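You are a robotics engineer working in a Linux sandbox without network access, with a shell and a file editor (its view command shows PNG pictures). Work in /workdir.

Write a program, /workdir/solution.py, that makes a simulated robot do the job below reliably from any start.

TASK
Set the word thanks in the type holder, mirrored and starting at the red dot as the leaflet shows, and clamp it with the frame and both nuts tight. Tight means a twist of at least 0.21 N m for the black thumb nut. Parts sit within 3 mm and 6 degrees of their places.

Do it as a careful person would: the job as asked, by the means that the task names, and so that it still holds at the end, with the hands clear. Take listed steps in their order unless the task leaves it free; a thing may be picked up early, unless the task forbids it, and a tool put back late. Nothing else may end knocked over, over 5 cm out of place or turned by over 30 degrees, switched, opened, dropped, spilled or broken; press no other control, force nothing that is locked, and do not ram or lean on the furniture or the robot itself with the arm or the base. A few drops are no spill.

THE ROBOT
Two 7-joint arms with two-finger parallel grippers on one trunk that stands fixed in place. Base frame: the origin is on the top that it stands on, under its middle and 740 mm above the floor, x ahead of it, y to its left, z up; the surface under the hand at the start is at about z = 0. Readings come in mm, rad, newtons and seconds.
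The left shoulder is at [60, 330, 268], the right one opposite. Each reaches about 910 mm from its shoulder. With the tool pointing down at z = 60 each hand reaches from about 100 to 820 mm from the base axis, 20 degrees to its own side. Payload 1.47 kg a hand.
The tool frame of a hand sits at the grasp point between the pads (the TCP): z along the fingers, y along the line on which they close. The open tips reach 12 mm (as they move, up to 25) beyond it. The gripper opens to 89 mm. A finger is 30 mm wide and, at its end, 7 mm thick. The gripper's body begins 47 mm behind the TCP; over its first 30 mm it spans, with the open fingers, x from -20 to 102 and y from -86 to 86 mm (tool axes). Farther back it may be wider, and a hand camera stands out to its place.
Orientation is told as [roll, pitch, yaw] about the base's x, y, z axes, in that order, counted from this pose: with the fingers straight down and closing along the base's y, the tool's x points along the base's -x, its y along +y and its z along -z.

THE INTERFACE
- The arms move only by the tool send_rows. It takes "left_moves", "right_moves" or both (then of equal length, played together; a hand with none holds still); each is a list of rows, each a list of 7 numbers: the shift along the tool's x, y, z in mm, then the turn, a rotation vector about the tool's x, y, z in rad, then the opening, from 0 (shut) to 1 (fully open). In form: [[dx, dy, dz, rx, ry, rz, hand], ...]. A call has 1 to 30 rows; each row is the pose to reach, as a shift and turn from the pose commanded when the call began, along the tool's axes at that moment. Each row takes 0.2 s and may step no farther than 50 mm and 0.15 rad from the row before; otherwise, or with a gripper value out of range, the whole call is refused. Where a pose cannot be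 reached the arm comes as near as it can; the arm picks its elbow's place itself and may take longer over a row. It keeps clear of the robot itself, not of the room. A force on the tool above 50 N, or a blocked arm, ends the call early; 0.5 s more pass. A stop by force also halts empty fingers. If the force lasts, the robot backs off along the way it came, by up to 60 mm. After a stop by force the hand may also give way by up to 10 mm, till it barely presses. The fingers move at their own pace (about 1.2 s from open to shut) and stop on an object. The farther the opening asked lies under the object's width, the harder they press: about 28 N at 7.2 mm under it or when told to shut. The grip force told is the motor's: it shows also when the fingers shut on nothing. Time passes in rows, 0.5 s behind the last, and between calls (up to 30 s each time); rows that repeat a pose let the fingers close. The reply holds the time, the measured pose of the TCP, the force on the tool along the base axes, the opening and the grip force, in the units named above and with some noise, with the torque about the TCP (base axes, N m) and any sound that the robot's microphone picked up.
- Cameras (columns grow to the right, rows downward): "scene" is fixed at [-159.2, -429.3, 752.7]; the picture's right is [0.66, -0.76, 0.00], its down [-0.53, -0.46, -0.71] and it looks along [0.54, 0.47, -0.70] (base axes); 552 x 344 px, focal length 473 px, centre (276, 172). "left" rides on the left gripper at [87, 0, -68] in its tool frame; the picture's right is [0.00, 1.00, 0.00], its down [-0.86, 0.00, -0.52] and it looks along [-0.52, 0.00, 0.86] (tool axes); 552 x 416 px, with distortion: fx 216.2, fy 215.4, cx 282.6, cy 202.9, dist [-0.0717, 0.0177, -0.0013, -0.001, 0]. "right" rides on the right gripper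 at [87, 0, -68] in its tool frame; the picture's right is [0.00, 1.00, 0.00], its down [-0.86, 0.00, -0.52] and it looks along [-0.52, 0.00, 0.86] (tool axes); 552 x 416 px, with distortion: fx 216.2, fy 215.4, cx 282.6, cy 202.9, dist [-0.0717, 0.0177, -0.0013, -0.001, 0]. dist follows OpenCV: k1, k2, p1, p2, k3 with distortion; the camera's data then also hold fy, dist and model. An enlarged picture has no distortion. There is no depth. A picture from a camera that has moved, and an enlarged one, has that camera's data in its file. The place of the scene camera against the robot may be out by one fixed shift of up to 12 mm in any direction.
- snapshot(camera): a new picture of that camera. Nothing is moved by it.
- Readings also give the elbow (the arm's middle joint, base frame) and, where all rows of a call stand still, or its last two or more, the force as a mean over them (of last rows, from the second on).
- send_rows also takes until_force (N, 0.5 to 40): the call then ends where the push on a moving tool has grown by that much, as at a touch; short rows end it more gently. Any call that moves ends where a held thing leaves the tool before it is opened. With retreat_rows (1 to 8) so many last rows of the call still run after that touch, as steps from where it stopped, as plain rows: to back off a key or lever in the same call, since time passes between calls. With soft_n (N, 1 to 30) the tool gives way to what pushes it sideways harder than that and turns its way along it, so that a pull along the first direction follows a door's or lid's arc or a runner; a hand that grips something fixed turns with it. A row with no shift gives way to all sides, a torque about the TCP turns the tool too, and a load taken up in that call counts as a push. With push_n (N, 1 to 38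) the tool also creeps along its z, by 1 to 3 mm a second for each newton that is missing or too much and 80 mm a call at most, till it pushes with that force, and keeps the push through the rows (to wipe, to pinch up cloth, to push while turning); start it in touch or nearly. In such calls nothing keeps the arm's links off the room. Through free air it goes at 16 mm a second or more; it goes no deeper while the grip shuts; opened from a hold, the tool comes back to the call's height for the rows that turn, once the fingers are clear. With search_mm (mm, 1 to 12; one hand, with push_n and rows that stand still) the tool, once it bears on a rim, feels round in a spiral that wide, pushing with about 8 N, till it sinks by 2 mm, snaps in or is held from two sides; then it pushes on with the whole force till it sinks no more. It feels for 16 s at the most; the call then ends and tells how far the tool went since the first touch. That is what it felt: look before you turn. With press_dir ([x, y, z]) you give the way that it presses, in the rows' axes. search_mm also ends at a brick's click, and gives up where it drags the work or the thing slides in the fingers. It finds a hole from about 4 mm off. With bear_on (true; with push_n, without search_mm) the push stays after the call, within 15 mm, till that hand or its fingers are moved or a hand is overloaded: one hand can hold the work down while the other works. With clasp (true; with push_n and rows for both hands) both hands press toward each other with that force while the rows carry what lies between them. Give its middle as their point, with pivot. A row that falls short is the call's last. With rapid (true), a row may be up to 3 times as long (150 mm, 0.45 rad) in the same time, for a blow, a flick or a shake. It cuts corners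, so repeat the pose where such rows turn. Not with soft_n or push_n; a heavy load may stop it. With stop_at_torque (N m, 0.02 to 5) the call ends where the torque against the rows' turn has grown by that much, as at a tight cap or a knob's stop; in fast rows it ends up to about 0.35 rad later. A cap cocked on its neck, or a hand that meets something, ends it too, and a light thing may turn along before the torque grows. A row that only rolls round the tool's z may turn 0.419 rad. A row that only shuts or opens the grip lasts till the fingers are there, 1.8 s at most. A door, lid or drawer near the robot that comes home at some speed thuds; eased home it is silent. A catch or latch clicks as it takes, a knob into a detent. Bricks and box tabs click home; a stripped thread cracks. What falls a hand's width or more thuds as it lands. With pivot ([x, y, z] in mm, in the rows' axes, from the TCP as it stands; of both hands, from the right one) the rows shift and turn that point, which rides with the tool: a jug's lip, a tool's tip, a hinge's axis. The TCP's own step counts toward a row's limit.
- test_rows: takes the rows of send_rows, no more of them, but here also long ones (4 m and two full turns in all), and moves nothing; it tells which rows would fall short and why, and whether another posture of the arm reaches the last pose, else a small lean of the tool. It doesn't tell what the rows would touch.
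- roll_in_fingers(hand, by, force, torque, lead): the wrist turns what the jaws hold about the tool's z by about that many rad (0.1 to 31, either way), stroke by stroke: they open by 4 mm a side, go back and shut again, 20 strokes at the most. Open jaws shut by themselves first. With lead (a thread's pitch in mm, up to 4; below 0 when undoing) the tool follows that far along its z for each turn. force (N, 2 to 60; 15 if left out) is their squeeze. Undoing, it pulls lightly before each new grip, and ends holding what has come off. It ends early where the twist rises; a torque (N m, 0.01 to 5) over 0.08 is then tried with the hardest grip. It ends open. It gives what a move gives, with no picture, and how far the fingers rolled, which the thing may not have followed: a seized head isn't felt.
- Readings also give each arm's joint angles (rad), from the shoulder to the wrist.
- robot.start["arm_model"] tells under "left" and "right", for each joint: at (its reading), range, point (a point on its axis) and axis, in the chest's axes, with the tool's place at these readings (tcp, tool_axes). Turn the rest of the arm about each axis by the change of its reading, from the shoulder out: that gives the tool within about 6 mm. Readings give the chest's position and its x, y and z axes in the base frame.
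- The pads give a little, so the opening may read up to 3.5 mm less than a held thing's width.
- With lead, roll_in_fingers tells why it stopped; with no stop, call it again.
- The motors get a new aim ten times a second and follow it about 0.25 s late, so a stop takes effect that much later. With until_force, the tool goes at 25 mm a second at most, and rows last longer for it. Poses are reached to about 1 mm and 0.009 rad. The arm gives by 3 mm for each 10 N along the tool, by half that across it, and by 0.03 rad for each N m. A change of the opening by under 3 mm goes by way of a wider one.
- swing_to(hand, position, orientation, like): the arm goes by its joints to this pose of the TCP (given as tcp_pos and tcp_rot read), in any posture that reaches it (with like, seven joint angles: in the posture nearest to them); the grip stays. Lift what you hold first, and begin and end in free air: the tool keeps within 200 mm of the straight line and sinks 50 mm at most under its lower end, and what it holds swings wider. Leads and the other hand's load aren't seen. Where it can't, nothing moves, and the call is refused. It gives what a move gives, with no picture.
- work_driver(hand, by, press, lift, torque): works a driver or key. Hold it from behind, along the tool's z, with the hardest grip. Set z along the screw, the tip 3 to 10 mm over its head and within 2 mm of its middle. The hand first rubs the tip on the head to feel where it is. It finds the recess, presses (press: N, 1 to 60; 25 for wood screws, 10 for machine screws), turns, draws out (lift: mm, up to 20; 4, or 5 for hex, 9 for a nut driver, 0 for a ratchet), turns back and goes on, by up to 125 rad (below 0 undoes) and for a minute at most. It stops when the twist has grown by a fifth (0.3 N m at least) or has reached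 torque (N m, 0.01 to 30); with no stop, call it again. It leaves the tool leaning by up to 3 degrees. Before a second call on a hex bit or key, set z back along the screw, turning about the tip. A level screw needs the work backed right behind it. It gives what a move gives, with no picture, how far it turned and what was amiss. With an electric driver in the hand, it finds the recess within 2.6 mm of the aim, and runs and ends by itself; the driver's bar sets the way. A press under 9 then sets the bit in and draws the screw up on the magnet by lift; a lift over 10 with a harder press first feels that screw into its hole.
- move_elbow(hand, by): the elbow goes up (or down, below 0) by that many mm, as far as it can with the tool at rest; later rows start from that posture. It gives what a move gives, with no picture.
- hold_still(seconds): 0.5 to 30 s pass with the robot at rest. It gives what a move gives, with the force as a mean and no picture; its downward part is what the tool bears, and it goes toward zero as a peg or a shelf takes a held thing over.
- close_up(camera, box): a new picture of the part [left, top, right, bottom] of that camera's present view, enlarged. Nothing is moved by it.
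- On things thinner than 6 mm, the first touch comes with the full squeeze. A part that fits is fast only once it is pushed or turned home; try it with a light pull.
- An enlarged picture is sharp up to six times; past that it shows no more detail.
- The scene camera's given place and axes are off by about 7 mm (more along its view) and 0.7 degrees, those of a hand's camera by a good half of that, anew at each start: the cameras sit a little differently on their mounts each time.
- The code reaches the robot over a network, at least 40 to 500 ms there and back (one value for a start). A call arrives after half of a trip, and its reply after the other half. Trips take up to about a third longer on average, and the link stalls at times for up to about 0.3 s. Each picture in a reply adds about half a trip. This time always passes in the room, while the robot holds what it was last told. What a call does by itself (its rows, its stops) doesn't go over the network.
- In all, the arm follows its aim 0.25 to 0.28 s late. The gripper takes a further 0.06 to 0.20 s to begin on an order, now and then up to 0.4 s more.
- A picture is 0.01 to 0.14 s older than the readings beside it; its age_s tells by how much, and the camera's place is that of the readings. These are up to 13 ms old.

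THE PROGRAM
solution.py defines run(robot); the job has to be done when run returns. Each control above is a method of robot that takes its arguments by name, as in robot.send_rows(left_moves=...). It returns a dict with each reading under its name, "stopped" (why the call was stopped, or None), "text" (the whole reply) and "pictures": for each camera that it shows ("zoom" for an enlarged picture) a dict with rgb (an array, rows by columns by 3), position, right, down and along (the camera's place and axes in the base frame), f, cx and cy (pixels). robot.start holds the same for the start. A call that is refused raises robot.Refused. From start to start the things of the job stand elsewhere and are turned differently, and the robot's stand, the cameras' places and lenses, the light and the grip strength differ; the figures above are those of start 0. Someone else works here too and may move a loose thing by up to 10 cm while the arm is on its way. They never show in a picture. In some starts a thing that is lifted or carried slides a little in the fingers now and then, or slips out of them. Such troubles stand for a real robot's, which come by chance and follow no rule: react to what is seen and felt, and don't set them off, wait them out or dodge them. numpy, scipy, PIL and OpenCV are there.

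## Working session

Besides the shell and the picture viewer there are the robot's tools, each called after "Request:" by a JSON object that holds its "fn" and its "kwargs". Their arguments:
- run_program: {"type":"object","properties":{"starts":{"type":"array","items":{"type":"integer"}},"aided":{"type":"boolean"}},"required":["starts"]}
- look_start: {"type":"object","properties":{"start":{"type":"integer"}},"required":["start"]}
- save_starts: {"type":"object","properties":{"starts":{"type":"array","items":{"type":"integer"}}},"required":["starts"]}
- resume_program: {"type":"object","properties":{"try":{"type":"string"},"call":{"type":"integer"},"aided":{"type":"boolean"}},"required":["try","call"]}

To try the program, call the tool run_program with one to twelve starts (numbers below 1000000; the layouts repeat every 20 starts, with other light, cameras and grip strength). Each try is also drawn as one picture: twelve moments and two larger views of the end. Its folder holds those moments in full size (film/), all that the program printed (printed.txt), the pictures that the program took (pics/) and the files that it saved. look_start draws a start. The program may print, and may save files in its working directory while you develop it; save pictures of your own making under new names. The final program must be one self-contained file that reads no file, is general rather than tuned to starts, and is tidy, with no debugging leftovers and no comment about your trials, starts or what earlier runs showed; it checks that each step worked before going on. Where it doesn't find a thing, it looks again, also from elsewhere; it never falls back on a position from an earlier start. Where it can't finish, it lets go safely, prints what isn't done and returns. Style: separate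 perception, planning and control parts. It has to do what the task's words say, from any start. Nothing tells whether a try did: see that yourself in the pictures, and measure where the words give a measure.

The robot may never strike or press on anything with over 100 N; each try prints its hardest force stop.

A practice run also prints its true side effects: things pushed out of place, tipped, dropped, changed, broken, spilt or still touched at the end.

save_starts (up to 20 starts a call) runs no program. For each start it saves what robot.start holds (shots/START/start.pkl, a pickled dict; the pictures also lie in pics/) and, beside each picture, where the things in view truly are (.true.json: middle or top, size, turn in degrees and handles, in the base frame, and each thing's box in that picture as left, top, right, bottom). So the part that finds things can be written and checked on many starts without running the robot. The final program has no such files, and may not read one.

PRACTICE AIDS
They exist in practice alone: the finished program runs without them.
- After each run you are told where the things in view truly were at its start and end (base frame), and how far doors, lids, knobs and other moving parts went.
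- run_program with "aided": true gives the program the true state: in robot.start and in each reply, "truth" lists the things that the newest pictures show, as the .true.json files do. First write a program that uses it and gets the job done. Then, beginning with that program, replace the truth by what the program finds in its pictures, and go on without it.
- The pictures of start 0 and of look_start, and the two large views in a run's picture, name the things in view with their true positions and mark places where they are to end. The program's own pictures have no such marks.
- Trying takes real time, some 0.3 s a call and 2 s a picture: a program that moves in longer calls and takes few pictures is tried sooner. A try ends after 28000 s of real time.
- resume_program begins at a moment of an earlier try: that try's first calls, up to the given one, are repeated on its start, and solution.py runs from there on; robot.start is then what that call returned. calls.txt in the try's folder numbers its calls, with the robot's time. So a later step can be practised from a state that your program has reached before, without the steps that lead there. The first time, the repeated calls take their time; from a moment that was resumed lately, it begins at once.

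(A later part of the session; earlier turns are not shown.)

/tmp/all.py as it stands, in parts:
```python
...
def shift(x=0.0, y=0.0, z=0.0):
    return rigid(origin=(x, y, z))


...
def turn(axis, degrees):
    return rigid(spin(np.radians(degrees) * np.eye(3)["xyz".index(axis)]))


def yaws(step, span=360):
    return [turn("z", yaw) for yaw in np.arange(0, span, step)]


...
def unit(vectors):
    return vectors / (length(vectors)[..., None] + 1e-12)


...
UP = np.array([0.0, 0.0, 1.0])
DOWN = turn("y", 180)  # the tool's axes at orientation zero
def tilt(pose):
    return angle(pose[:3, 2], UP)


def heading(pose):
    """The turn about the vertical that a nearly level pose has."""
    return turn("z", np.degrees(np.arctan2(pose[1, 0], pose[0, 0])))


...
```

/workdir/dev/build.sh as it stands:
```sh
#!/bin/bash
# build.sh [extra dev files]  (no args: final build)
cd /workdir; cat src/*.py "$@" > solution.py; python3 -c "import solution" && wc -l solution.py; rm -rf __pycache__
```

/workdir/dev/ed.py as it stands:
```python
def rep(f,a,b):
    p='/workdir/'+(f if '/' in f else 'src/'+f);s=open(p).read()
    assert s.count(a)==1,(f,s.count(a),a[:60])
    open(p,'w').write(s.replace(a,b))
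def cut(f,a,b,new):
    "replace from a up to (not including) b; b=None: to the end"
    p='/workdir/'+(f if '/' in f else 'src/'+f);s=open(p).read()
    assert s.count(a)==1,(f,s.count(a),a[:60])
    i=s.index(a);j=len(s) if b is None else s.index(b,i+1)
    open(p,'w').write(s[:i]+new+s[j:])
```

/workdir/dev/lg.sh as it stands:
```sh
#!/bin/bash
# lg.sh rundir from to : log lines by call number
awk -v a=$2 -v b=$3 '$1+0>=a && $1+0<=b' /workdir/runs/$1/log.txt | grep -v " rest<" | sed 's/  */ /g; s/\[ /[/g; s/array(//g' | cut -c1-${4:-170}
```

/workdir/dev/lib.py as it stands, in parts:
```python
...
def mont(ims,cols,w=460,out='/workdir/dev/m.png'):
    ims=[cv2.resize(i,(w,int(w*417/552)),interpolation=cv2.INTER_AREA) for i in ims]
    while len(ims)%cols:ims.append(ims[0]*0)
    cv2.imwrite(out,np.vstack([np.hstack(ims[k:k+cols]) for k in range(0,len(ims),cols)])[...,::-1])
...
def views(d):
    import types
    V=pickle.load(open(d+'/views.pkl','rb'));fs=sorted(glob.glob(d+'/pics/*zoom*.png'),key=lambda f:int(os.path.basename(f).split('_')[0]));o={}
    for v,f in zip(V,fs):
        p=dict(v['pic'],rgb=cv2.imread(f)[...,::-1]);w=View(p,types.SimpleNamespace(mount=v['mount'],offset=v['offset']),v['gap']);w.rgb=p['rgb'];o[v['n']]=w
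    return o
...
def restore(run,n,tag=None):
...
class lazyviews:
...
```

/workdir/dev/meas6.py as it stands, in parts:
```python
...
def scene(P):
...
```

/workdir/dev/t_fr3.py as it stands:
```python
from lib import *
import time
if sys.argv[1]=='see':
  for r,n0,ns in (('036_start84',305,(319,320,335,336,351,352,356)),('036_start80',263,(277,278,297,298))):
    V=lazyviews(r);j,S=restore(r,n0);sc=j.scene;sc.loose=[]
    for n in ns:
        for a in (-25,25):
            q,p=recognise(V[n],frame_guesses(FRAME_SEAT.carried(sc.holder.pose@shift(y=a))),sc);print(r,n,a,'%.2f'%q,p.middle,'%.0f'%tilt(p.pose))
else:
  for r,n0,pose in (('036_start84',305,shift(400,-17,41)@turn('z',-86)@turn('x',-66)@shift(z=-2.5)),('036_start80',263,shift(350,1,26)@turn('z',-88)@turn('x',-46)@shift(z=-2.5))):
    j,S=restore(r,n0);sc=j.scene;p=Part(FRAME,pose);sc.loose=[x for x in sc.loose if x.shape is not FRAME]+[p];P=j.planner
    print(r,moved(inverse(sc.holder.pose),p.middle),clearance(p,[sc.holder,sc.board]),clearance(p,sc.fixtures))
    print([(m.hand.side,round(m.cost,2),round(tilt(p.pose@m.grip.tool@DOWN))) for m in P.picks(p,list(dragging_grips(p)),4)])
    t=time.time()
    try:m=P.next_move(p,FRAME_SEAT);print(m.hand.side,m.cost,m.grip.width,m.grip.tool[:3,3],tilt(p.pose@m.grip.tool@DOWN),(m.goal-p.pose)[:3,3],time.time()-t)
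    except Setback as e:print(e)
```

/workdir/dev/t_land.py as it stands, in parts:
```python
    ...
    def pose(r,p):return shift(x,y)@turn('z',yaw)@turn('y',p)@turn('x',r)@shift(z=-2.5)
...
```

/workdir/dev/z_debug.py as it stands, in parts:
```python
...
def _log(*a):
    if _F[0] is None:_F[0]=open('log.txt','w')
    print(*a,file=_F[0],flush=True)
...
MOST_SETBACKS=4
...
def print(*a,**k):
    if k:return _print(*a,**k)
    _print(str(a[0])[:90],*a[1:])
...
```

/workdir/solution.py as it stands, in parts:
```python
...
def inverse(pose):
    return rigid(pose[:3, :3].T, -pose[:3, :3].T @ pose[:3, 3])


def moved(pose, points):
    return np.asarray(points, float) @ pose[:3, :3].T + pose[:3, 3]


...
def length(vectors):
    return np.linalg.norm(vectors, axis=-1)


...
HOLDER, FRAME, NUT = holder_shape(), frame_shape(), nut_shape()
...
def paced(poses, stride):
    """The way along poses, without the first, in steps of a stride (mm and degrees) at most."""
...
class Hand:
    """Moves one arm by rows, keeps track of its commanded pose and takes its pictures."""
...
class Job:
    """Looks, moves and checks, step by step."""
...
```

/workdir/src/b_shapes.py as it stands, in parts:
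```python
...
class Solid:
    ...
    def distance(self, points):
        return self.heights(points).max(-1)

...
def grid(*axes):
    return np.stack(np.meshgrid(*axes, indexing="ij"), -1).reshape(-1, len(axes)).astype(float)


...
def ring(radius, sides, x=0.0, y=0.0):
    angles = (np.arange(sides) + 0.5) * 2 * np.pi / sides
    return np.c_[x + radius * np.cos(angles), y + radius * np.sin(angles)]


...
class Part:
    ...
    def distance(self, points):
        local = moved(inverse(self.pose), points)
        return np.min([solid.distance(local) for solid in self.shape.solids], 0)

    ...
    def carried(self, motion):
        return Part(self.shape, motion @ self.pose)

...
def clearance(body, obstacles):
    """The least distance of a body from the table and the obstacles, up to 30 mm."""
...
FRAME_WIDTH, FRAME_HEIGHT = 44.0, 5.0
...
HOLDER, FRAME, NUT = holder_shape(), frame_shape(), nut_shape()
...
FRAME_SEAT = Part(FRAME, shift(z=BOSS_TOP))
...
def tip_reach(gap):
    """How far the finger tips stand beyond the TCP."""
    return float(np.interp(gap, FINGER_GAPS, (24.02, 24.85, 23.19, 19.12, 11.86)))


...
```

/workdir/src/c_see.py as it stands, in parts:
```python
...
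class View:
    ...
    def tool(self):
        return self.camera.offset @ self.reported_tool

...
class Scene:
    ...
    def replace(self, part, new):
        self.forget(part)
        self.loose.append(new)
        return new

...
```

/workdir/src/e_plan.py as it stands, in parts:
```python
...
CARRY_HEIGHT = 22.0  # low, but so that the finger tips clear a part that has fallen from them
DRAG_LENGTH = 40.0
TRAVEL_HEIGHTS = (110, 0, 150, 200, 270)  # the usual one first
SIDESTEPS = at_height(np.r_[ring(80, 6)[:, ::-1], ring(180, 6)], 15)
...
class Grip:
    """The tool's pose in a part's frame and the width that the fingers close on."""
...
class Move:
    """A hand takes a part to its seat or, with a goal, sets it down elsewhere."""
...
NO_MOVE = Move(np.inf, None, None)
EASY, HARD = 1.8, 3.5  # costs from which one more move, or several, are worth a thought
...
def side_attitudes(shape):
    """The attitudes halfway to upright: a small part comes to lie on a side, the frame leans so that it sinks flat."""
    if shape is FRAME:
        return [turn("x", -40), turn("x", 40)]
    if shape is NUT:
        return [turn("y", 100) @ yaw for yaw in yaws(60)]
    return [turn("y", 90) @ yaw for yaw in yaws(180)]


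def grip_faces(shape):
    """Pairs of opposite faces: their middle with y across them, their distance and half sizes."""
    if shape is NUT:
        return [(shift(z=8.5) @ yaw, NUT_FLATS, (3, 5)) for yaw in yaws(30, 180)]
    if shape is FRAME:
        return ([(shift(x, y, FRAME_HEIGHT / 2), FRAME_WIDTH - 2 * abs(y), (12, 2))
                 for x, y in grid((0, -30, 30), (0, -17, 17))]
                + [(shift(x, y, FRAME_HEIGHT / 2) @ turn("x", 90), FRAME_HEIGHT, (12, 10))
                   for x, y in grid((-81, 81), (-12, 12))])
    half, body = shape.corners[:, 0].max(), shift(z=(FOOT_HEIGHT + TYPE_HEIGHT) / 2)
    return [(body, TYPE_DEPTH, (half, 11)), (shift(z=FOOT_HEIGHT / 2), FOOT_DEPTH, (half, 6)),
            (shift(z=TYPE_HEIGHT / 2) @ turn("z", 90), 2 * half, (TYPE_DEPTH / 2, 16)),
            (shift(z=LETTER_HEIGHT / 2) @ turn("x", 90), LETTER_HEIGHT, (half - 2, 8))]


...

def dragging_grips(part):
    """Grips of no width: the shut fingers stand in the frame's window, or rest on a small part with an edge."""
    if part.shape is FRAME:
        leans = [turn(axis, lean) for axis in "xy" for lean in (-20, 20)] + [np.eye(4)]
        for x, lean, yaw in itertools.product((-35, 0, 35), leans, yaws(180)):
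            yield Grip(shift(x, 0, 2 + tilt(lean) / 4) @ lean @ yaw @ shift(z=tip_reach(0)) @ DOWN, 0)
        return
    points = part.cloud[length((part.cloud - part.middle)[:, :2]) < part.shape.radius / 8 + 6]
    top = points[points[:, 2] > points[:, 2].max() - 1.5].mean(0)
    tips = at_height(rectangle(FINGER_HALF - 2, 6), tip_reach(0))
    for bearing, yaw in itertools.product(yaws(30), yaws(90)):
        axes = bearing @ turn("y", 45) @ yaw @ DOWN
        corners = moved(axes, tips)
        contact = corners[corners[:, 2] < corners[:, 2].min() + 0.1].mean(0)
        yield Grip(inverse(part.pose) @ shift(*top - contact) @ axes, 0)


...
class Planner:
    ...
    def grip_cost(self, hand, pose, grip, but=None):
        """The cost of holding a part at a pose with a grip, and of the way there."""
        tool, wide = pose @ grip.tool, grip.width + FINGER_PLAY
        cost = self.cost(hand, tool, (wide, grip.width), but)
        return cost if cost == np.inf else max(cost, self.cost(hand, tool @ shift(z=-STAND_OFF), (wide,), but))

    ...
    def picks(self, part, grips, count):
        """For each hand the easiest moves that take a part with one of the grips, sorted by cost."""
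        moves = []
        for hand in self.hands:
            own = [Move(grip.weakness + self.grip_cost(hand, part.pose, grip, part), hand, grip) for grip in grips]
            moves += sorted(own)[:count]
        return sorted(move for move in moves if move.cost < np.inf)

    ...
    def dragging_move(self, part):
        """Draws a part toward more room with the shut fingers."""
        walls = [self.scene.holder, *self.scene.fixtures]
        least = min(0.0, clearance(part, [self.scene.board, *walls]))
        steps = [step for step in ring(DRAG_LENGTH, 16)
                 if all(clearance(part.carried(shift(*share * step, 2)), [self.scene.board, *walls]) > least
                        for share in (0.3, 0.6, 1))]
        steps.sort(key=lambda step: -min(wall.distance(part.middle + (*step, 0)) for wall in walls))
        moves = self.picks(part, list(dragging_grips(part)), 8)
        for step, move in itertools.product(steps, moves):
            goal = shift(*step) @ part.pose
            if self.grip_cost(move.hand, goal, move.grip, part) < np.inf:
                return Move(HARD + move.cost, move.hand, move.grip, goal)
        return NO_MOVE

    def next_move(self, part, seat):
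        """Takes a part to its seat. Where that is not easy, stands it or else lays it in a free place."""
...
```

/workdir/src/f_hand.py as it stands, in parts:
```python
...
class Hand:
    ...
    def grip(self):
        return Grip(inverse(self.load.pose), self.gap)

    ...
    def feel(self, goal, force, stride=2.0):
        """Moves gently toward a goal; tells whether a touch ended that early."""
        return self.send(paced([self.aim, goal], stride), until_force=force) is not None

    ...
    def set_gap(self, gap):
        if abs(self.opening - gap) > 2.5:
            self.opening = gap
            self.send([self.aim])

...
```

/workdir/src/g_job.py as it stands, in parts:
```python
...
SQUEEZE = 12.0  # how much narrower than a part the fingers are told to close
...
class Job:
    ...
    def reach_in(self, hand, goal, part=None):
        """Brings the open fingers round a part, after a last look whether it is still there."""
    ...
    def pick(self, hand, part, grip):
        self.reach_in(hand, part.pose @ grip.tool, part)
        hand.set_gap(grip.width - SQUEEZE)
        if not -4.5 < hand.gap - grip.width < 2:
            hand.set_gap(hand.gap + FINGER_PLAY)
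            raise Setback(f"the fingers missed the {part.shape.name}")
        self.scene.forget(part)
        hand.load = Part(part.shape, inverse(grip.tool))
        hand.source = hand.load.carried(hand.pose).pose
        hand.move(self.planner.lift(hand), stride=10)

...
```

```bash
cd /workdir; python3 - <<'E'
exec(open('/workdir/dev/ed.py').read())
rep('e_plan.py','DRAG_LENGTH = 40.0\n','DRAG_LENGTHS = (40.0, 20.0)\n')
rep('e_plan.py','return [turn("x", -40), turn("x", 40)]','return [turn("x", roll) for roll in (-20, 20, -40, 40)]')
rep('e_plan.py','''    """Pairs of opposite faces: their middle with y across them, their distance and half sizes."""''',
'''    """Pairs of opposite faces or edges: their middle with y across them, their distance and half sizes."""''')
rep('e_plan.py','''        return ([(shift(x, y, FRAME_HEIGHT / 2), FRAME_WIDTH - 2 * abs(y), (12, 2))
                 for x, y in grid((0, -30, 30), (0, -17, 17))]
                + [(shift(x, y, FRAME_HEIGHT / 2) @ turn("x", 90), FRAME_HEIGHT, (12, 10))
                   for x, y in grid((-81, 81), (-12, 12))])
''','''        kinds = [(grid((0, -30, 30), [0], [0]), FRAME_WIDTH, 2),  # across both bars
                 (grid((0, -30, 30), (-17, 17), [0]), 10.0, 2),  # across one bar
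                 (grid([0], (-17, 17), (-20, 20)), 11.0, 1),  # across one bar, aslant
                 (grid((-81, 81), (-12, 12), [90]), FRAME_HEIGHT, 10)]  # across its thickness
        return [(shift(x, y, FRAME_HEIGHT / 2) @ turn("x", roll), width, (12, half))
                for places, width, half in kinds for x, y, roll in places]
''')
rep('e_plan.py','def dragging_grips(part):','def dragging_grips(part, step):')
rep('e_plan.py','''        for x, lean, yaw in itertools.product((-35, 0, 35), leans, yaws(180)):
            yield Grip(shift(x, 0, 2 + tilt(lean) / 4) @ lean @ yaw @ shift(z=tip_reach(0)) @ DOWN, 0)
''','''        ahead = 40 * unit(step) @ part.pose[:3, 0]
        for lean, yaw in itertools.product(leans, yaws(180)):
            yield Grip(shift(ahead, 0, 2 + tilt(lean) / 4) @ lean @ yaw @ shift(z=tip_reach(0)) @ DOWN, 0)
''')
cut('e_plan.py','        steps = [step for step in ring(DRAG_LENGTH, 16)','        return NO_MOVE\n\n    def next_move','''        ways = [(heading(part.pose) @ yaw)[:3, 0] for yaw in yaws(90 if part.shape is FRAME else 22.5)]
        steps = [reach * way for reach in DRAG_LENGTHS for way in ways
                 if all(clearance(part.carried(shift(*share * reach * way + 2 * UP)), self.obstacles_for_drag) > least
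                        for share in (0.3, 0.6, 1))]
        for step in sorted(steps, key=lambda step: -min(wall.distance(part.middle + step) for wall in walls)):
            goal = shift(*step) @ part.pose
            for move in self.picks(part, list(dragging_grips(part, step)), 8):
                if self.grip_cost(move.hand, goal, move.grip, part) < np.inf:
                    return Move(HARD + move.cost, move.hand, move.grip, goal)
'''.replace('self.obstacles_for_drag','[board, *walls]'))
rep('e_plan.py','''        walls = [self.scene.holder, *self.scene.fixtures]
        least = min(0.0, clearance(part, [self.scene.board, *walls]))
''','''        board, walls = self.scene.board, [self.scene.holder, *self.scene.fixtures]
        least = min(0.0, clearance(part, [board, *walls]))
''')
rep('g_job.py','''        self.reach_in(hand, part.pose @ grip.tool, part)
        hand.set_gap(grip.width - SQUEEZE)
''','''        self.reach_in(hand, part.pose @ grip.tool, part)
        if part.shape is FRAME and grip.weakness:  # it is thin, so the tips go as deep as they can
            hand.feel(hand.aim @ shift(z=2.5), 2.5, stride=0.4)
        hand.set_gap(grip.width - SQUEEZE)
''')
E
cat dev/ed.py; grep -n "def dragging_move" -A20 src/e_plan.py
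```

```text
def rep(f,a,b):
    p='/workdir/'+(f if '/' in f else 'src/'+f);s=open(p).read()
    assert s.count(a)==1,(f,s.count(a),a[:60])
    open(p,'w').write(s.replace(a,b))
def cut(f,a,b,new):
    "replace from a up to (not including) b; b=None: to the end"
    p='/workdir/'+(f if '/' in f else 'src/'+f);s=open(p).read()
    assert s.count(a)==1,(f,s.count(a),a[:60])
    i=s.index(a);j=len(s) if b is None else s.index(b,i+1)
    open(p,'w').write(s[:i]+new+s[j:])
357:    def dragging_move(self, part):
358-        """Draws a part toward more room with the shut fingers."""
359-        board, walls = self.scene.board, [self.scene.holder, *self.scene.fixtures]
360-        least = min(0.0, clearance(part, [board, *walls]))
361-        ways = [(heading(part.pose) @ yaw)[:3, 0] for yaw in yaws(90 if part.shape is FRAME else 22.5)]
362-        steps = [reach * way for reach in DRAG_LENGTHS for way in ways
363-                 if all(clearance(part.carried(shift(*share * reach * way + 2 * UP)), [board, *walls]) > least
364-                        for share in (0.3, 0.6, 1))]
365-        for step in sorted(steps, key=lambda step: -min(wall.distance(part.middle + step) for wall in walls)):
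366-            goal = shift(*step) @ part.pose
367-            for move in self.picks(part, list(dragging_grips(part, step)), 8):
368-                if self.grip_cost(move.hand, goal, move.grip, part) < np.inf:
369-                    return Move(HARD + move.cost, move.hand, move.grip, goal)
370-        return NO_MOVE
371-
372-    def next_move(self, part, seat):
373-        """Takes a part to its seat. Where that is not easy, stands it or else lays it in a free place."""
374-        def stand_up(thing, sequel=None):
375-            return self.turning_move(thing, standing_attitude(thing), sequel)
376-
377-        seatings = self.seatings(seat, part)
```

```bash
cd /workdir; python3 - <<'E'
exec(open('/workdir/dev/ed.py').read())
rep('g_job.py','if part.shape is FRAME and grip.weakness:  # it is thin, so the tips go as deep as they can','if part.shape is FRAME and grip.width < FRAME_WIDTH:  # a bar is thin, so the tips go as deep as they can')
E
cd dev; cat > t_fr5.py <<'E'
from lib import *
import time
for n in (319,346,359,372):
    j,S=restore('046_start122',n,'plan');p=S['part'];P=j.planner;t=time.time()
    try:m=P.next_move(p,FRAME_SEAT);print(n,m.hand.side,m.cost,m.grip.width,m.grip.weakness,m.grip.tool[:3,3],tilt(p.pose@m.grip.tool@DOWN),(m.goal-p.pose)[:3,3],tilt(m.goal),time.time()-t)
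    except Setback as e:print(e)
E
export OMP_NUM_THREADS=1 OPENBLAS_NUM_THREADS=1; python3 t_fr5.py; (timeout 500 python3 t_land.py 1,2 > o1.txt 2>&1 & (timeout 500 python3 t_land.py 5,6,7,8,9,10,11,12 2 4 0; python3 sim.py 18 19) > o2.txt 2>&1; wait); cat o1.txt o2.txt
```

```text
319 left 4.1195464359706095 0 0.0 [40.    8.22 29.57] 14.655987054957174 [ 3.21 39.87  0.  ] 34.65109317226074 16.76271963119507
346 left 4.041225886245963 0 0.0 [40.    8.22 29.57] 0.9593470910793747 [ 3.18 39.87  0.  ] 19.054640322497388 14.396469116210938
359 left 4.040742705918582 0 0.0 [40.    8.22 29.57] 1.097786443420347 [ 3.15 39.88  0.  ] 18.904770563849784 14.58336329460144
372 right 4.03239413360383 0 0.0 [-40.     8.22  29.57] 0.844502741852702 [ -3.04 -39.88   0.  ] 19.276320145826443 14.948415040969849
1 0 (-2 51 5 y1 r-16 p0) w0 t3 c4.0 (37 51 5 y1 r-16 p0) w0 t3 c3.9 (77 52 5 y1 r-16 p0) w10 t16 c1.9 (220 130 0 y-2 r0 p0) seat 30s
1 1 (15 -48 6 y2 r-18 p0) w0 t1 c3.8 (16 -89 0 y2 r0 p0) seat 15s
1 2 (-6 17 33 y-1 r-68 p0) w5 t22 c1.9 (-194 -1 0 y-85 r0 p0) seat 9s
1 3 (-1 16 35 y-2 r-62 p-3) w11 t42 c1.9 (-220 130 0 y0 r0 p0) seat 5s
1 4 (0 -52 10 y-1 r-3 p0) w10 t3 c1.9 (-67 98 0 y-3 r0 p0) seat 3s
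1 5 (-27 35 27 y4 r13 p1) w10 t13 c2.4 (60 326 -18 y30 r0 p0) seat 5s
1 6 (-21 -54 6 y-5 r-18 p0) w10 t18 c1.9 (147 -211 0 y-15 r0 p0) seat 2s
1 7 (0 33 13 y3 r-36 p0) w0 t16 c3.9 (-1 54 6 y3 r-17 p0) w10 t17 c1.9 (260 130 0 y30 r0 p0) seat 17s
1 8 (-24 -44 11 y-10 r-33 p0) w10 t33 c1.9 (147 -237 0 y-27 r0 p0) seat 2s
1 9 (0 34 8 y-2 r-34 p0) w0 t14 c3.9 (1 73 -10 y-2 r0 p0) seat 15s
1 10 (-3 56 0 y0 r0 p0) w10 t0 c2.0 (-220 130 0 y0 r0 p0) seat 3s
1 11 (-10 3 45 y1 r-14 p-1) seat 0s
1 12 (1 13 36 y0 r-56 p2) w11 t36 c2.1 (-156 164 -24 y66 r0 p0) seat 7s
1 13 (-8 -5 44 y-7 r-8 p0) seat 0s
1 14 (-26 -34 12 y-4 r-30 p-2) w0 t10 c3.7 (-29 -74 -6 y-4 r0 p0) seat 19s
1 15 (2 36 11 y1 r-33 p0) w0 t13 c3.8 (1 57 0 y1 r0 p0) w10 t0 c2.1 (-220 130 0 y0 r0 p0) seat 15s
1 16 (4 12 37 y-6 r-59 p-3) w5 t32 c1.9 (231 -62 0 y87 r0 p0) seat 11s
1 17 (25 -49 10 y11 r-25 p0) w10 t25 c1.9 (-69 -311 0 y35 r0 p0) seat 2s
1 18 (8 -56 5 y-2 r-16 p0) w10 t16 c2.0 (240 -127 0 y3 r0 p0) seat 2s
1 19 (39 -47 10 y12 r-23 p1) w10 t23 c2.4 (-119 -97 0 y-19 r0 p0) seat 4s
2 0 (1 38 10 y0 r-29 p0) w0 t9 c3.9 (1 59 0 y0 r0 p0) w10 t0 c2.1 (-219 110 0 y-32 r0 p0) seat 13s
2 1 (7 -56 0 y0 r0 p0) w10 t0 c2.3 (-203 -41 0 y-28 r0 p0) seat 2s
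2 2 (-1 19 31 y0 r-60 p0) w11 t40 c2.0 (-6 -85 0 y5 r0 p0) seat 5s
2 3 (-2 46 12 y3 r0 p0) w10 t0 c2.0 (260 130 0 y0 r0 p0) seat 2s
2 4 (7 -34 17 y0 r-20 p0) w10 t20 c1.9 (-67 98 0 y-3 r0 p0) seat 2s
2 5 (-35 47 7 y7 r-10 p3) w10 t10 c2.4 (60 326 -18 y30 r0 p0) seat 4s
2 6 (-16 -48 7 y-3 r-20 p0) w0 t0 c3.7 (-17 -68 0 y-3 r0 p0) w10 t0 c2.0 (147 -211 0 y-15 r0 p0) seat 16s
2 7 (0 13 35 y-1 r-58 p0) w5 t34 c2.0 (200 -29 0 y-89 r0 p0) seat 15s
2 8 (-34 -40 11 y-7 r-29 p0) w10 t29 c1.9 (147 -237 0 y-27 r0 p0) seat 2s
2 9 (4 18 31 y0 r-51 p0) w10 t51 c2.0 (43 104 -14 y2 r0 p0) seat 2s
2 10 (-1 41 10 y2 r-28 p0) w10 t28 c2.2 (-220 130 0 y0 r0 p0) seat 2s
2 11 (-23 14 36 y7 r-57 p2) w10 t57 c2.4 (-24 91 0 y15 r0 p0) seat 2s
2 12 (0 28 13 y1 r-35 p1) w0 t15 c3.9 (-1 67 -7 y1 r0 p0) w10 t0 c2.0 (-156 164 -24 y-23 r0 p0) seat 16s
2 13 (-31 -19 33 y-11 r-62 p-7) w11 t42 c2.0 (5 -266 0 y-49 r0 p0) seat 5s
2 14 (-4 -10 40 y-2 r-50 p0) w44 t50 c2.3 (-303 -61 -18 y-32 r0 p0) seat 2s
2 15 (0 54 0 y0 r0 p0) w10 t0 c2.1 (-220 130 0 y0 r0 p0) seat 2s
2 16 (26 55 7 y-10 r-10 p-1) w10 t10 c1.9 (231 -62 0 y87 r0 p0) seat 2s
2 17 (22 -44 10 y8 r-26 p0) w10 t26 c1.9 (-69 -311 0 y35 r0 p0) seat 2s
2 18 (10 -55 0 y1 r0 p0) w10 t0 c2.2 (193 -9 0 y-56 r0 p0) seat 3s
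2 19 (28 -26 29 y16 r-63 p5) w11 t43 c2.0 (-34 -104 0 y10 r0 p0) seat 5s
5 2 (-1 10 40 y-1 r-58 p-4) w11 t38 c2.0 (205 12 0 y64 r0 p0) seat 6s
5 4 (4 -3 45 y-2 r-15 p-2) seat 0s
5 0 (0 32 12 y1 r-37 p0) w0 t17 c4.0 (0 52 5 y1 r-16 p0) w0 t3 c4.0 (40 53 5 y1 r-16 p0) w0 t3 c3.9 (80 55 0 y1 r0 p0) w10 t0 c2.0 (220 130 0 y-2 r0 p0) seat 46s
6 2 (0 17 34 y2 r-66 p1) w5 t24 c1.9 (205 12 0 y-85 r0 p0) seat 6s
6 4 (0 -15 35 y4 r-59 p1) w5 t30 c2.3 (-146 122 0 y87 r0 p0) seat 13s
6 0 (2 14 37 y0 r-65 p1) w5 t28 c2.1 (-199 -69 3 y57 r3 p-4) seat 13s
7 2 (-5 7 44 y-3 r-17 p-2) seat 0s
7 4 (2 -21 29 y3 r-61 p5) w5 t29 c1.9 (186 -14 0 y87 r0 p0) seat 13s
7 0 (-1 16 34 y2 r-66 p1) w5 t24 c2.4 (200 -69 0 y88 r0 p0) seat 6s
8 2 (-9 57 10 y4 r6 p2) w10 t7 c2.0 (-6 -85 0 y5 r0 p0) seat 2s
8 4 (9 -49 10 y0 r-3 p0) w10 t3 c1.9 (-67 98 0 y-3 r0 p0) seat 3s
8 0 (0 22 26 y1 r-60 p2) FAIL 13s
9 2 (-5 13 35 y2 r-57 p0) w11 t37 c2.5 (205 12 0 y64 r0 p0) seat 6s
9 4 (-1 -18 32 y1 r-66 p0) w5 t27 c2.3 (-146 122 0 y87 r0 p0) seat 6s
9 0 (-1 1 45 y1 r-9 p-1) seat 0s
10 2 (-8 17 32 y1 r-68 p0) w5 t22 c1.9 (205 12 0 y-85 r0 p0) seat 5s
10 4 (0 -3 40 y0 r-46 p0) w5 t45 c2.3 (-146 122 0 y87 r0 p0) seat 13s
10 0 (-4 30 16 y3 r-44 p0) w0 t24 c3.9 (-6 51 6 y3 r-13 p0) w0 t6 c4.0 (33 54 6 y3 r-13 p0) w10 t13 c2.1 (220 130 0 y-2 r0 p0) seat 25s
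11 2 (-3 36 10 y0 r-30 p0) w0 t9 c4.0 (36 36 10 y0 r-30 p0) w0 t9 c3.8 (76 36 10 y0 r-29 p0) w10 t29 c2.0 (-6 -85 0 y5 r0 p0) seat 28s
11 4 (1 -8 41 y2 r-25 p0) seat 0s
11 0 (-3 16 33 y0 r-66 p0) w5 t27 c1.9 (-199 30 0 y88 r0 p0) seat 11s
12 2 (-4 3 45 y3 r-13 p0) seat 0s
12 4 (6 -43 15 y-2 r-13 p0) w10 t13 c1.9 (-67 98 0 y-3 r0 p0) seat 2s
12 0 (2 32 12 y0 r-35 p0) w0 t15 c4.0 (2 54 0 y0 r0 p0) w10 t0 c2.1 (-219 110 0 y-32 r0 p0) seat 16s
18 Tl0.6~4 Hl1.3 Ar1.7*(w22 t23>0 3s) Ar0.4 Nr2.6 Kr1.1 dragl4.6(t44 4s) Sl3.4*(w22 t39>0 1s) Sl0.7 fl0.8 nl1.0 [l150] nl1.3 [l150] 105s
19 Tr1.0 Hl2.4*(w24 t37>0 2s) Hr0.9~4 Ar1.7*(w22 t22>0 2s) Ar0.7 Nl2.2*(w21 t30>0 2s) Nr0.8~4 Kl1.8*(w22 t23>0 2s) Kl0.8 dragl4.4(t45 2s) Sl2.8*(w16 t38>0 2s) Sr0.8 fl1.0~5 nr1.1~4 [r150] nl2.2~5 [r60] 98s
```

```bash
cd /workdir; python3 - <<'E'
exec(open('/workdir/dev/ed.py').read())
rep('e_plan.py','(-20, 20, -40, 40)','(-40, 40, -15, 15)')
rep('e_plan.py','(grid([0], (-17, 17), (-20, 20)), 11.0, 1)','(grid([0], (-17, 17), (-15, 15)), 11.0, 2)')
rep('e_plan.py','grid((-81, 81), (-12, 12), [90])','grid((-79, 79), (-12, 12), [90])')
E
cd dev; export OMP_NUM_THREADS=1 OPENBLAS_NUM_THREADS=1; (python3 t_fr5.py;python3 t_fr3.py plan) > o1.txt & python3 t_land.py 8,1,5,10 0; python3 t_land.py 11 2; wait; cat o1.txt
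```

```text
8 0 (0 22 26 y1 r-60 p2) w5 t37 c2.1 (-199 -69 3 y57 r3 p-4) seat 11s
1 0 (-2 51 5 y1 r-16 p0) w11 t1 c1.9 (-199 30 0 y-62 r0 p0) seat 12s
5 0 (0 32 12 y1 r-37 p0) w0 t17 c4.0 (0 52 5 y1 r-16 p0) w11 t1 c1.9 (-199 30 0 y-62 r0 p0) seat 24s
10 0 (-4 30 16 y3 r-44 p0) w0 t24 c3.9 (-6 51 6 y3 r-13 p0) w11 t1 c1.9 (-199 30 0 y-62 r0 p0) seat 27s
11 2 (-3 36 10 y0 r-30 p0) w0 t9 c4.0 (36 36 10 y0 r-30 p0) w0 t9 c3.8 (76 36 10 y0 r-29 p0) w10 t29 c2.0 (-6 -85 0 y5 r0 p0) seat 40s
319 left 4.1195464359706095 0 0.0 [40.    8.22 29.57] 14.655987054957174 [ 3.21 39.87  0.  ] 34.65109317226074 16.641258239746094
346 left 4.041225886245963 0 0.0 [40.    8.22 29.57] 0.9593470910793747 [ 3.18 39.87  0.  ] 19.054640322497388 14.65192723274231
359 right 2.0379304897460937 11.0 0.7777777777777778 [ -0.   -10.68  26.1 ] 3.9053142800925893 [ -48.9  -205.9     6.81] 40.00000000000001 5.852768898010254
372 right 1.8792437299233515 11.0 0.5185185185185186 [ -0.   -10.93  25.14] 4.2930669466182 [ -48.38 -205.75    5.96] 40.00000000000001 5.648572206497192
036_start84 [  3.03 -21.36  33.13] -0.014782791742998569 7.501408901620437Traceback (most recent call last):
  File "/workdir/dev/t_fr3.py", line 13, in <module>
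    print([(m.hand.side,round(m.cost,2),round(tilt(p.pose@m.grip.tool@DOWN))) for m in P.picks(p,list(dragging_grips(p)),4)])
                                                                                                      ~~~~~~~~~~~~~~^^^
TypeError: dragging_grips() missing 1 required positional argument: 'step'
```

```bash
cd /workdir; python3 - <<'E'
exec(open('/workdir/dev/ed.py').read())
rep('e_plan.py','(-40, 40, -15, 15)','(-15, 15, -40, 40)')
E
cat > dev/z_drop2.py <<'E'


# ---- injected drops of the frame (development) ----
_send=Hand.send;_DR=dict(n=0,rng=None)
def _dsend(h,poses,**o):
    j=_J[0];rng=_DR['rng']=_DR['rng'] or np.random.default_rng(int(abs(j.robot.start['left_tcp_pos'][0]*1000+j.robot.start['right_force'][0]*77)))
    who=[f.name for f in _tb.extract_stack()]
    if h.load and h.load.shape is FRAME and not o and _DR['n']<4 and 'hover' in who and h.reading['clock']<1150:
        H=j.scene.holder;lim=_DR.setdefault(_DR['n'],rng.uniform(6,52));seat=FRAME_SEAT.carried(H.pose).middle
        for k,(a,b) in enumerate(zip([h.aim,*poses],poses)):
          for p in paced([a,b],2):
            if length((h.load.carried(p).middle-seat)[:2])<lim:
                _DR['n']+=1;_send(h,[*poses[:k],p]);_log(_N[0],'SETBACK inject',h.load.shape.name,moved(inverse(H.pose),h.load.carried(p).middle))
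                keep,load=h.opening,h.load;h.load=None;h.opening=h.gap+3.5;_send(h,[h.aim]);h.opening=keep;_send(h,[h.aim]);h.load=load
                return _send(h,[h.aim])
    return _send(h,poses,**o)
Hand.send=_dsend;MOST_SETBACKS=11;_LIMIT=2700
_fill=Job.fill
def _fill2(s,seat):
    if seat.shape is NUT:raise KeyboardInterrupt('frame seated after %d drops'%_DR['n'])
    return _fill(s,seat)
Job.fill=_fill2
E
cp -r src bak/src_047; echo '046_start122' > dev/resume.txt; dev/build.sh dev/z_debug.py dev/z_resume.py dev/z_drop2.py; sed -i 's/_LIMIT=2700/_LIMIT=330/' solution.py
```

```text
2296 solution.py
```

Request:
{"fn": "resume_program", "kwargs": {"try": "046_start122", "call": 346, "aided": true}}

```text
start 122: the program ran to its end; ended at 530 s after 16 calls; force stops 0; side effects: none; picture: runs/047_start122/film.png
truly, at the start (base frame, mm): type holder middle [345.0, -24.0, 30.0], turned -95.0 degrees; letter t type middle [409.0, 141.0, 25.0], turned -63.0 degrees; letter h type middle [256.0, -187.0, 25.0], turned 69.0 degrees; letter a type middle [260.0, 213.0, 25.0], turned -149.0 degrees; letter n type middle [233.0, -286.0, 25.0], turned 36.0 degrees; letter k type middle [392.0, 263.0, 25.0], turned 35.0 degrees; letter s type middle [353.0, 327.0, 17.0], turned 153.0 degrees; blue clamp frame middle [455.0, -10.0, 21.0], turned -90.0 degrees; black thumb nut middle [432.0, -195.0, 15.0], turned -155.0 degrees; black thumb nut middle [397.0, -320.0, 11.0], turned -2.0 degrees; type project board middle [370.0, -10.0, 9.0], turned -90.0 degrees; leaflet middle [635.0, -10.0, 133.0], turned -90.0 degrees
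truly, at the end (base frame, mm): type holder middle [345.0, -24.0, 30.0], turned -95.0 degrees; letter t type middle [341.0, -77.0, 37.0], turned -95.0 degrees; letter h type middle [342.0, -56.0, 37.0], turned 85.0 degrees; letter a type middle [344.0, -32.0, 37.0], turned -95.0 degrees; letter n type middle [346.0, -10.0, 37.0], turned 86.0 degrees; letter k type middle [347.0, 10.0, 37.0], turned -94.0 degrees; letter s type middle [349.0, 28.0, 37.0], turned -94.0 degrees; blue clamp frame middle [389.0, -24.0, 18.0], turned -95.0 degrees; black thumb nut middle [432.0, -195.0, 15.0], turned -155.0 degrees; black thumb nut middle [397.0, -320.0, 11.0], turned -2.0 degrees; type project board middle [370.0, -10.0, 9.0], turned -90.0 degrees; leaflet middle [635.0, -10.0, 133.0], turned -90.0 degrees
CRASH KeyboardInterrupt('dev time limit')
```

Request:
{"fn": "resume_program", "kwargs": {"try": "046_start122", "call": 346, "aided": true}}

```text
start 122: the program ran to its end; ended at 884 s after 231 calls; force stops 0; side effects: none; picture: runs/048_start122/film.png
truly, at the start (base frame, mm): type holder middle [345.0, -24.0, 30.0], turned -95.0 degrees; letter t type middle [409.0, 141.0, 25.0], turned -63.0 degrees; letter h type middle [256.0, -187.0, 25.0], turned 69.0 degrees; letter a type middle [260.0, 213.0, 25.0], turned -149.0 degrees; letter n type middle [233.0, -286.0, 25.0], turned 36.0 degrees; letter k type middle [392.0, 263.0, 25.0], turned 35.0 degrees; letter s type middle [353.0, 327.0, 17.0], turned 153.0 degrees; blue clamp frame middle [455.0, -10.0, 21.0], turned -90.0 degrees; black thumb nut middle [432.0, -195.0, 15.0], turned -155.0 degrees; black thumb nut middle [397.0, -320.0, 11.0], turned -2.0 degrees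; type project board middle [370.0, -10.0, 9.0], turned -90.0 degrees; leaflet middle [635.0, -10.0, 133.0], turned -90.0 degrees
truly, at the end (base frame, mm): type holder middle [345.0, -24.0, 30.0], turned -95.0 degrees; letter t type middle [341.0, -77.0, 37.0], turned -95.0 degrees; letter h type middle [342.0, -56.0, 37.0], turned 85.0 degrees; letter a type middle [344.0, -32.0, 37.0], turned -95.0 degrees; letter n type middle [346.0, -10.0, 37.0], turned 86.0 degrees; letter k type middle [347.0, 10.0, 37.0], turned -94.0 degrees; letter s type middle [349.0, 28.0, 37.0], turned -94.0 degrees; blue clamp frame middle [327.0, -22.0, 44.0], turned -95.0 degrees; black thumb nut middle [432.0, -195.0, 15.0], turned -155.0 degrees; black thumb nut middle [397.0, -320.0, 11.0], turned -2.0 degrees; type project board middle [370.0, -10.0, 9.0], turned -90.0 degrees; leaflet middle [635.0, -10.0, 133.0], turned -90.0 degrees
Setback: the frame has slipped out of the fingers.
Setback: the frame has slipped out of the fingers.
Setback: the frame has slipped out of the fingers.
CRASH KeyboardInterrupt('dev time limit')
```

```bash
cd /workdir; dev/lg.sh 048_start122 0 900 170 | grep -E "PLAN|drag|SETBACK|TRUTH|pick|put_down|frame 0"| grep -v look_in_seat | head -90
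```

```text
345 TRUTH black thumb nut [397. -320. 11.] yaw -2.0 tilt 27
355 SEE inspect frame 0.96 [388.6 -24.7 16.4 15.3 13.9 84.6] tilt 18.9 cpu 0.3 ('err', [0.5, -0.8, 0.7]))
357 PLAN frame [389.5 -24.8 18.7] right cost 1.99 w 11.0 weak 0.52 tooltilt 4 ([340.2, -229.5, 13.7]), 15) cpu 5.2
363 SEE inspect frame 0.91 [388. -23.9 15.4 14.7 13.4 84.6] tilt 18.1 cpu 0.3 ('err', [-0.2, 0. , -0.2]))
366 SEE sees frame 0.88 moved [-0. 0.1 0.1]
369 532 feel<pick r [406.4 -25.2 34.1] F [-1.1 0.2 1.3] Tz 0.0 gap 20.7 0.1 
370 533 set_gap<pick r [406.4 -25.3 34. ] F [0.6 -0.3 -0.2] Tz 0.0 gap 11.0 28.0 
371 535 move<pick r [408.4 -26. 88.2] F [-0.4 -0.3 -1.1] Tz 0.0 gap 10.5 27.7 
378 SEE measure_load frame 0.68 [-0.4 -17.3 22.8 1. 23.3 -178.3] tilt 14.9 cpu 1.5 ('err', [0.2, -0.2, 0.5]))
380 552 feel<put_down r [338.1 -233.5 46.7] F [0.2 -0.2 0.9] Tz 0.01 gap 10.3 27.6 
381 554 feel<put_down r [338.4 -233.5 45.6] F [0.5 -0.9 -0.4] Tz 0.05 gap 10.6 27.9 stopped in row 4 (right hand): touch
382 TRUTH blue clamp frame [339. -232. 11.] yaw 150.0 tilt 0
385 SEE inspect frame 0.72 [340.5 -230.7 12. 1.6 1.3 -30.5] tilt 2.1 cpu 2.4 ('err', [1.5, 1.2, 3.5]))
385 PLAN frame [340.5 -230.8 14.5] right cost 1.18 w 44.0 weak 0.30 tooltilt 2 None cpu 0.1
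389 SEE inspect frame 0.83 [339.2 -231.9 8.1 -0. -0. -29.7] tilt 0.0 cpu 0.3 ('err', [0.2, 0.1, -0.4]))
392 SEE sees frame 0.85 moved [-0.4 0.2 -0. ]
397 576 set_gap<pick r [339.2 -232.5 32.8] F [-0.2 0.2 -0.3] Tz 0.03 gap 44.0 27.3 
398 577 move<pick r [339.6 -233.1 54.3] F [-0.4 0.4 -0.9] Tz -0.01 gap 44.0 27.7 
402 SETBACK inject frame [-2.9 18.6 68.8]
403 TRUTH blue clamp frame [401. -26. 17.] yaw -94.0 tilt 177
405 SETBACK the frame has slipped out of the fingers
418 SEE inspect frame 0.74 [402.2 -25.3 11. -12.8 -11.3 84.8] tilt 15.5 cpu 2.6 ('err', [1.6, 0.7, -3.6]))
420 PLAN frame [401.6 -25.3 13.4] right cost 1.98 w 10.0 weak 0.56 tooltilt 16 ([259.9, -9.1, 8. ]), 0) cpu 2.1
426 SEE inspect frame 0.96 [400.1 -25. 14.4 -8.5 -9.3 85.3] tilt 11.5 cpu 0.3 ('err', [-0.4, 1. , -0.2]))
429 SEE sees frame 0.85 moved [0.1 -0. -0.2]
432 630 feel<pick r [412.9 -26. 40.4] F [-0.1 -0.3 0.2] Tz 0.01 gap 20.0 0.0 
433 631 set_gap<pick r [412.9 -26. 40.3] F [-0.1 0.7 0. ] Tz 0.0 gap 10.0 28.1 
434 633 move<pick r [402.9 -27.1 95.1] F [0. -0.2 -1.1] Tz -0.03 gap 10.0 27.9 
438 SEE measure_load frame 0.87 [-0.7 -17.3 23.4 0.2 0.1 -180. ] tilt 0.2 cpu 1.7 ('err', [-0.5, -0. , -0. ]))
439 644 feel<put_down r [276.4 -9.7 35.6] F [-0.3 -0.2 -0.5] Tz 0.01 gap 10.0 27.4 
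440 645 feel<put_down r [276.6 -9.3 32.9] F [0. 0.5 -0.3] Tz -0.01 gap 10.0 27.5 stopped in row 5 (right hand): touch
441 TRUTH blue clamp frame [259. -10. 10.] yaw -90.0 tilt 180
444 SEE inspect frame 0.93 [258.4 -10.2 8. 0. 0. 90. ] tilt 0.0 cpu 0.3 ('err', [-0.6, -0.2, -0.5]))
444 PLAN frame [258.4 -10.2 10.5] right cost 1.43 w 44.0 weak 0.30 tooltilt 0 None cpu 0.1
450 SEE inspect frame 0.97 [258.6 -10.2 8. -0. -0. 90. ] tilt 0.0 cpu 0.4 ('err', [-0.4, -0.2, -0.5]))
453 SEE sees frame 0.91 moved [-0.1 0.4 0.6]
456 664 set_gap<pick r [258.9 -10. 31.9] F [0.2 0.1 1.2] Tz 0.05 gap 44.0 27.9 
457 665 move<pick r [258.9 -9.9 53.3] F [0.4 -0.4 -0.8] Tz -0.01 gap 44.0 27.7 
458 SETBACK inject frame [-3.9 -24.4 69.5]
459 TRUTH blue clamp frame [317. -18. 26.] yaw -95.0 tilt 133
461 SETBACK the frame has slipped out of the fingers
474 SEE inspect frame 0.92 [318.8 -17.6 24.2 -38. -34.8 80.1] tilt 47.1 cpu 2.7 ('err', [-0. , 0.5, -0.1]))
476 PLAN frame [317. -17.5 25.9] right cost 4.00 w 0 weak 0.00 tooltilt 27 ([278.9, -14.3, 24.2]), 47) cpu 15.5
487 SEE inspect frame 0.85 [318.8 -17.8 23.7 -36.6 -33.7 80.5] tilt 45.5 cpu 0.4 ('err', [0.1, 0.3, -0.6]))
488 733 set_gap<drag r [271.8 -12.7 112.7] F [0.1 0. 0.3] Tz 0.02 gap 0.0 20.2 
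489 735 move<drag r [304.4 -17.1 58.2] F [-0.5 -0.2 -0.1] Tz 0.02 gap 0.0 20.3 
490 739 feel<drag r [303.7 -16.2 41.6] F [0.4 0. 0.6] Tz -0.03 gap 0.0 20.6 
491 743 press<drag r [264.2 -12. 33.3] F [3. -1. 4.8] Tz 0.01 gap 0.0 20.5 
492 TRUTH blue clamp frame [276. -14. 11.] yaw -95.0 tilt 180
492 745 move<drag r [233.9 -11.7 94.8] F [1.3 -0.3 0.1] Tz 0.0 gap 0.0 20.9 
494 SEE inspect frame 0.36 [275.4 -14.7 12.7 -32.3 -36.4 80.3] tilt 44.5 cpu 2.3 ('err', [-2.3, -0.7, 3.5]))
511 SEE inspect frame 0.97 [276.5 -14.3 8.1 -0. 0. 85.3] tilt 0.0 cpu 0.4 ('err', [0.5, -0.3, -0.4]))
513 PLAN frame [276.5 -14.3 10.6] right cost 1.63 w 44.0 weak 0.30 tooltilt 0 None cpu 0.1
519 SEE inspect frame 0.93 [275.5 -14.1 8. 0. -0. 85.3] tilt 0.0 cpu 0.4 ('err', [-0.5, -0.1, -0.5]))
522 SEE sees frame 0.91 moved [0.2 0.2 0.5]
527 793 set_gap<pick r [278.8 -13.4 35.3] F [3.2 -1.4 6.7] Tz -0.03 gap 43.9 28.2 
528 794 move<pick r [275.4 -15. 53.9] F [-0.7 -0.2 -1.4] Tz 0.01 gap 43.9 28.0 
529 SETBACK inject frame [-1.8 -13.6 69.3]
530 TRUTH blue clamp frame [327. -22. 44.] yaw -95.0 tilt 112
532 SETBACK the frame has slipped out of the fingers
545 SEE inspect frame 0.77 [329. -20.1 38. -53. -50.2 73.9] tilt 67.2 cpu 2.6 ('err', [-0.3, 2.1, -5. ]))
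547 PLAN frame [326.7 -19.9 39. ] right cost 2.77 w 11.0 weak 0.77 tooltilt 55 ([340.8, -228.3, 13.7]), 15) cpu 3.0
556 SEE inspect frame 0.93 [330.4 -22.2 42.9 -54.3 -49.9 74.4] tilt 67.8 cpu 0.4 ('err', [1.1, 0. , -0.2]))
556 PLAN frame [328.1 -22. 43.8] left cost 2.31 w 5.0 weak 0.43 tooltilt 43 ([360.1, 169.8, 22.1]), 40) cpu 6.3
```

```bash
cd /workdir/dev; cat > t.py <<'E'
from lib import *
V=lazyviews('048_start122')
S=pickle.load(open('/workdir/runs/048_start122/views.pkl','rb'));fs=sorted(glob.glob('/workdir/runs/048_start122/pics/*zoom*.png'),key=lambda f:int(os.path.basename(f).split('_')[0]));print(len(S),len(fs))
mont([V[n].rgb for n in (389,392,450,453)],2,w=640)
E
python3 t.py
```

```text
62 63
```

View /workdir/dev/m.png

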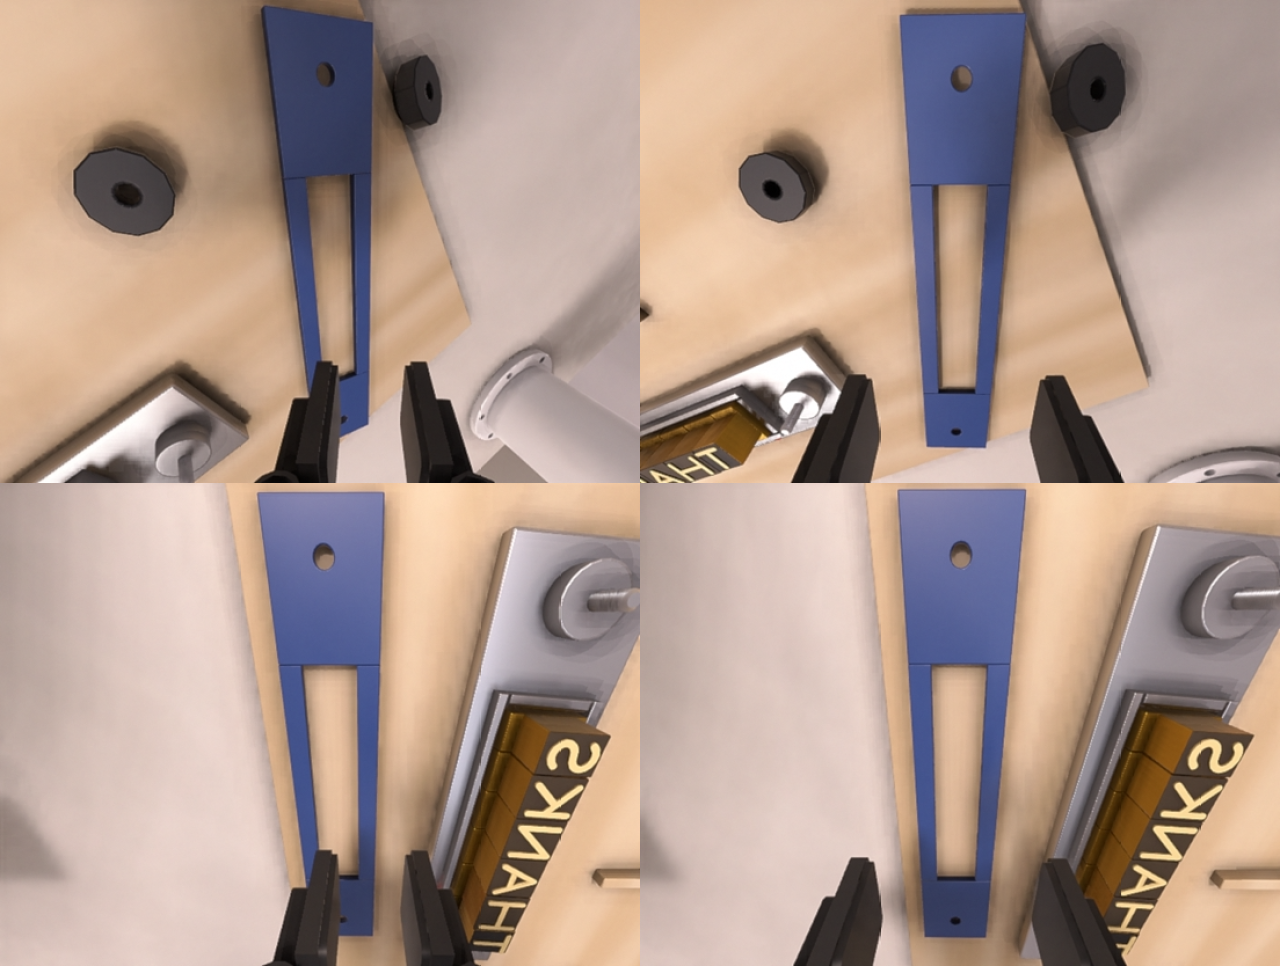

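```bash
cd /workdir; dev/build.sh dev/z_debug.py dev/z_drop2.py
```

```text
2275 solution.py
```

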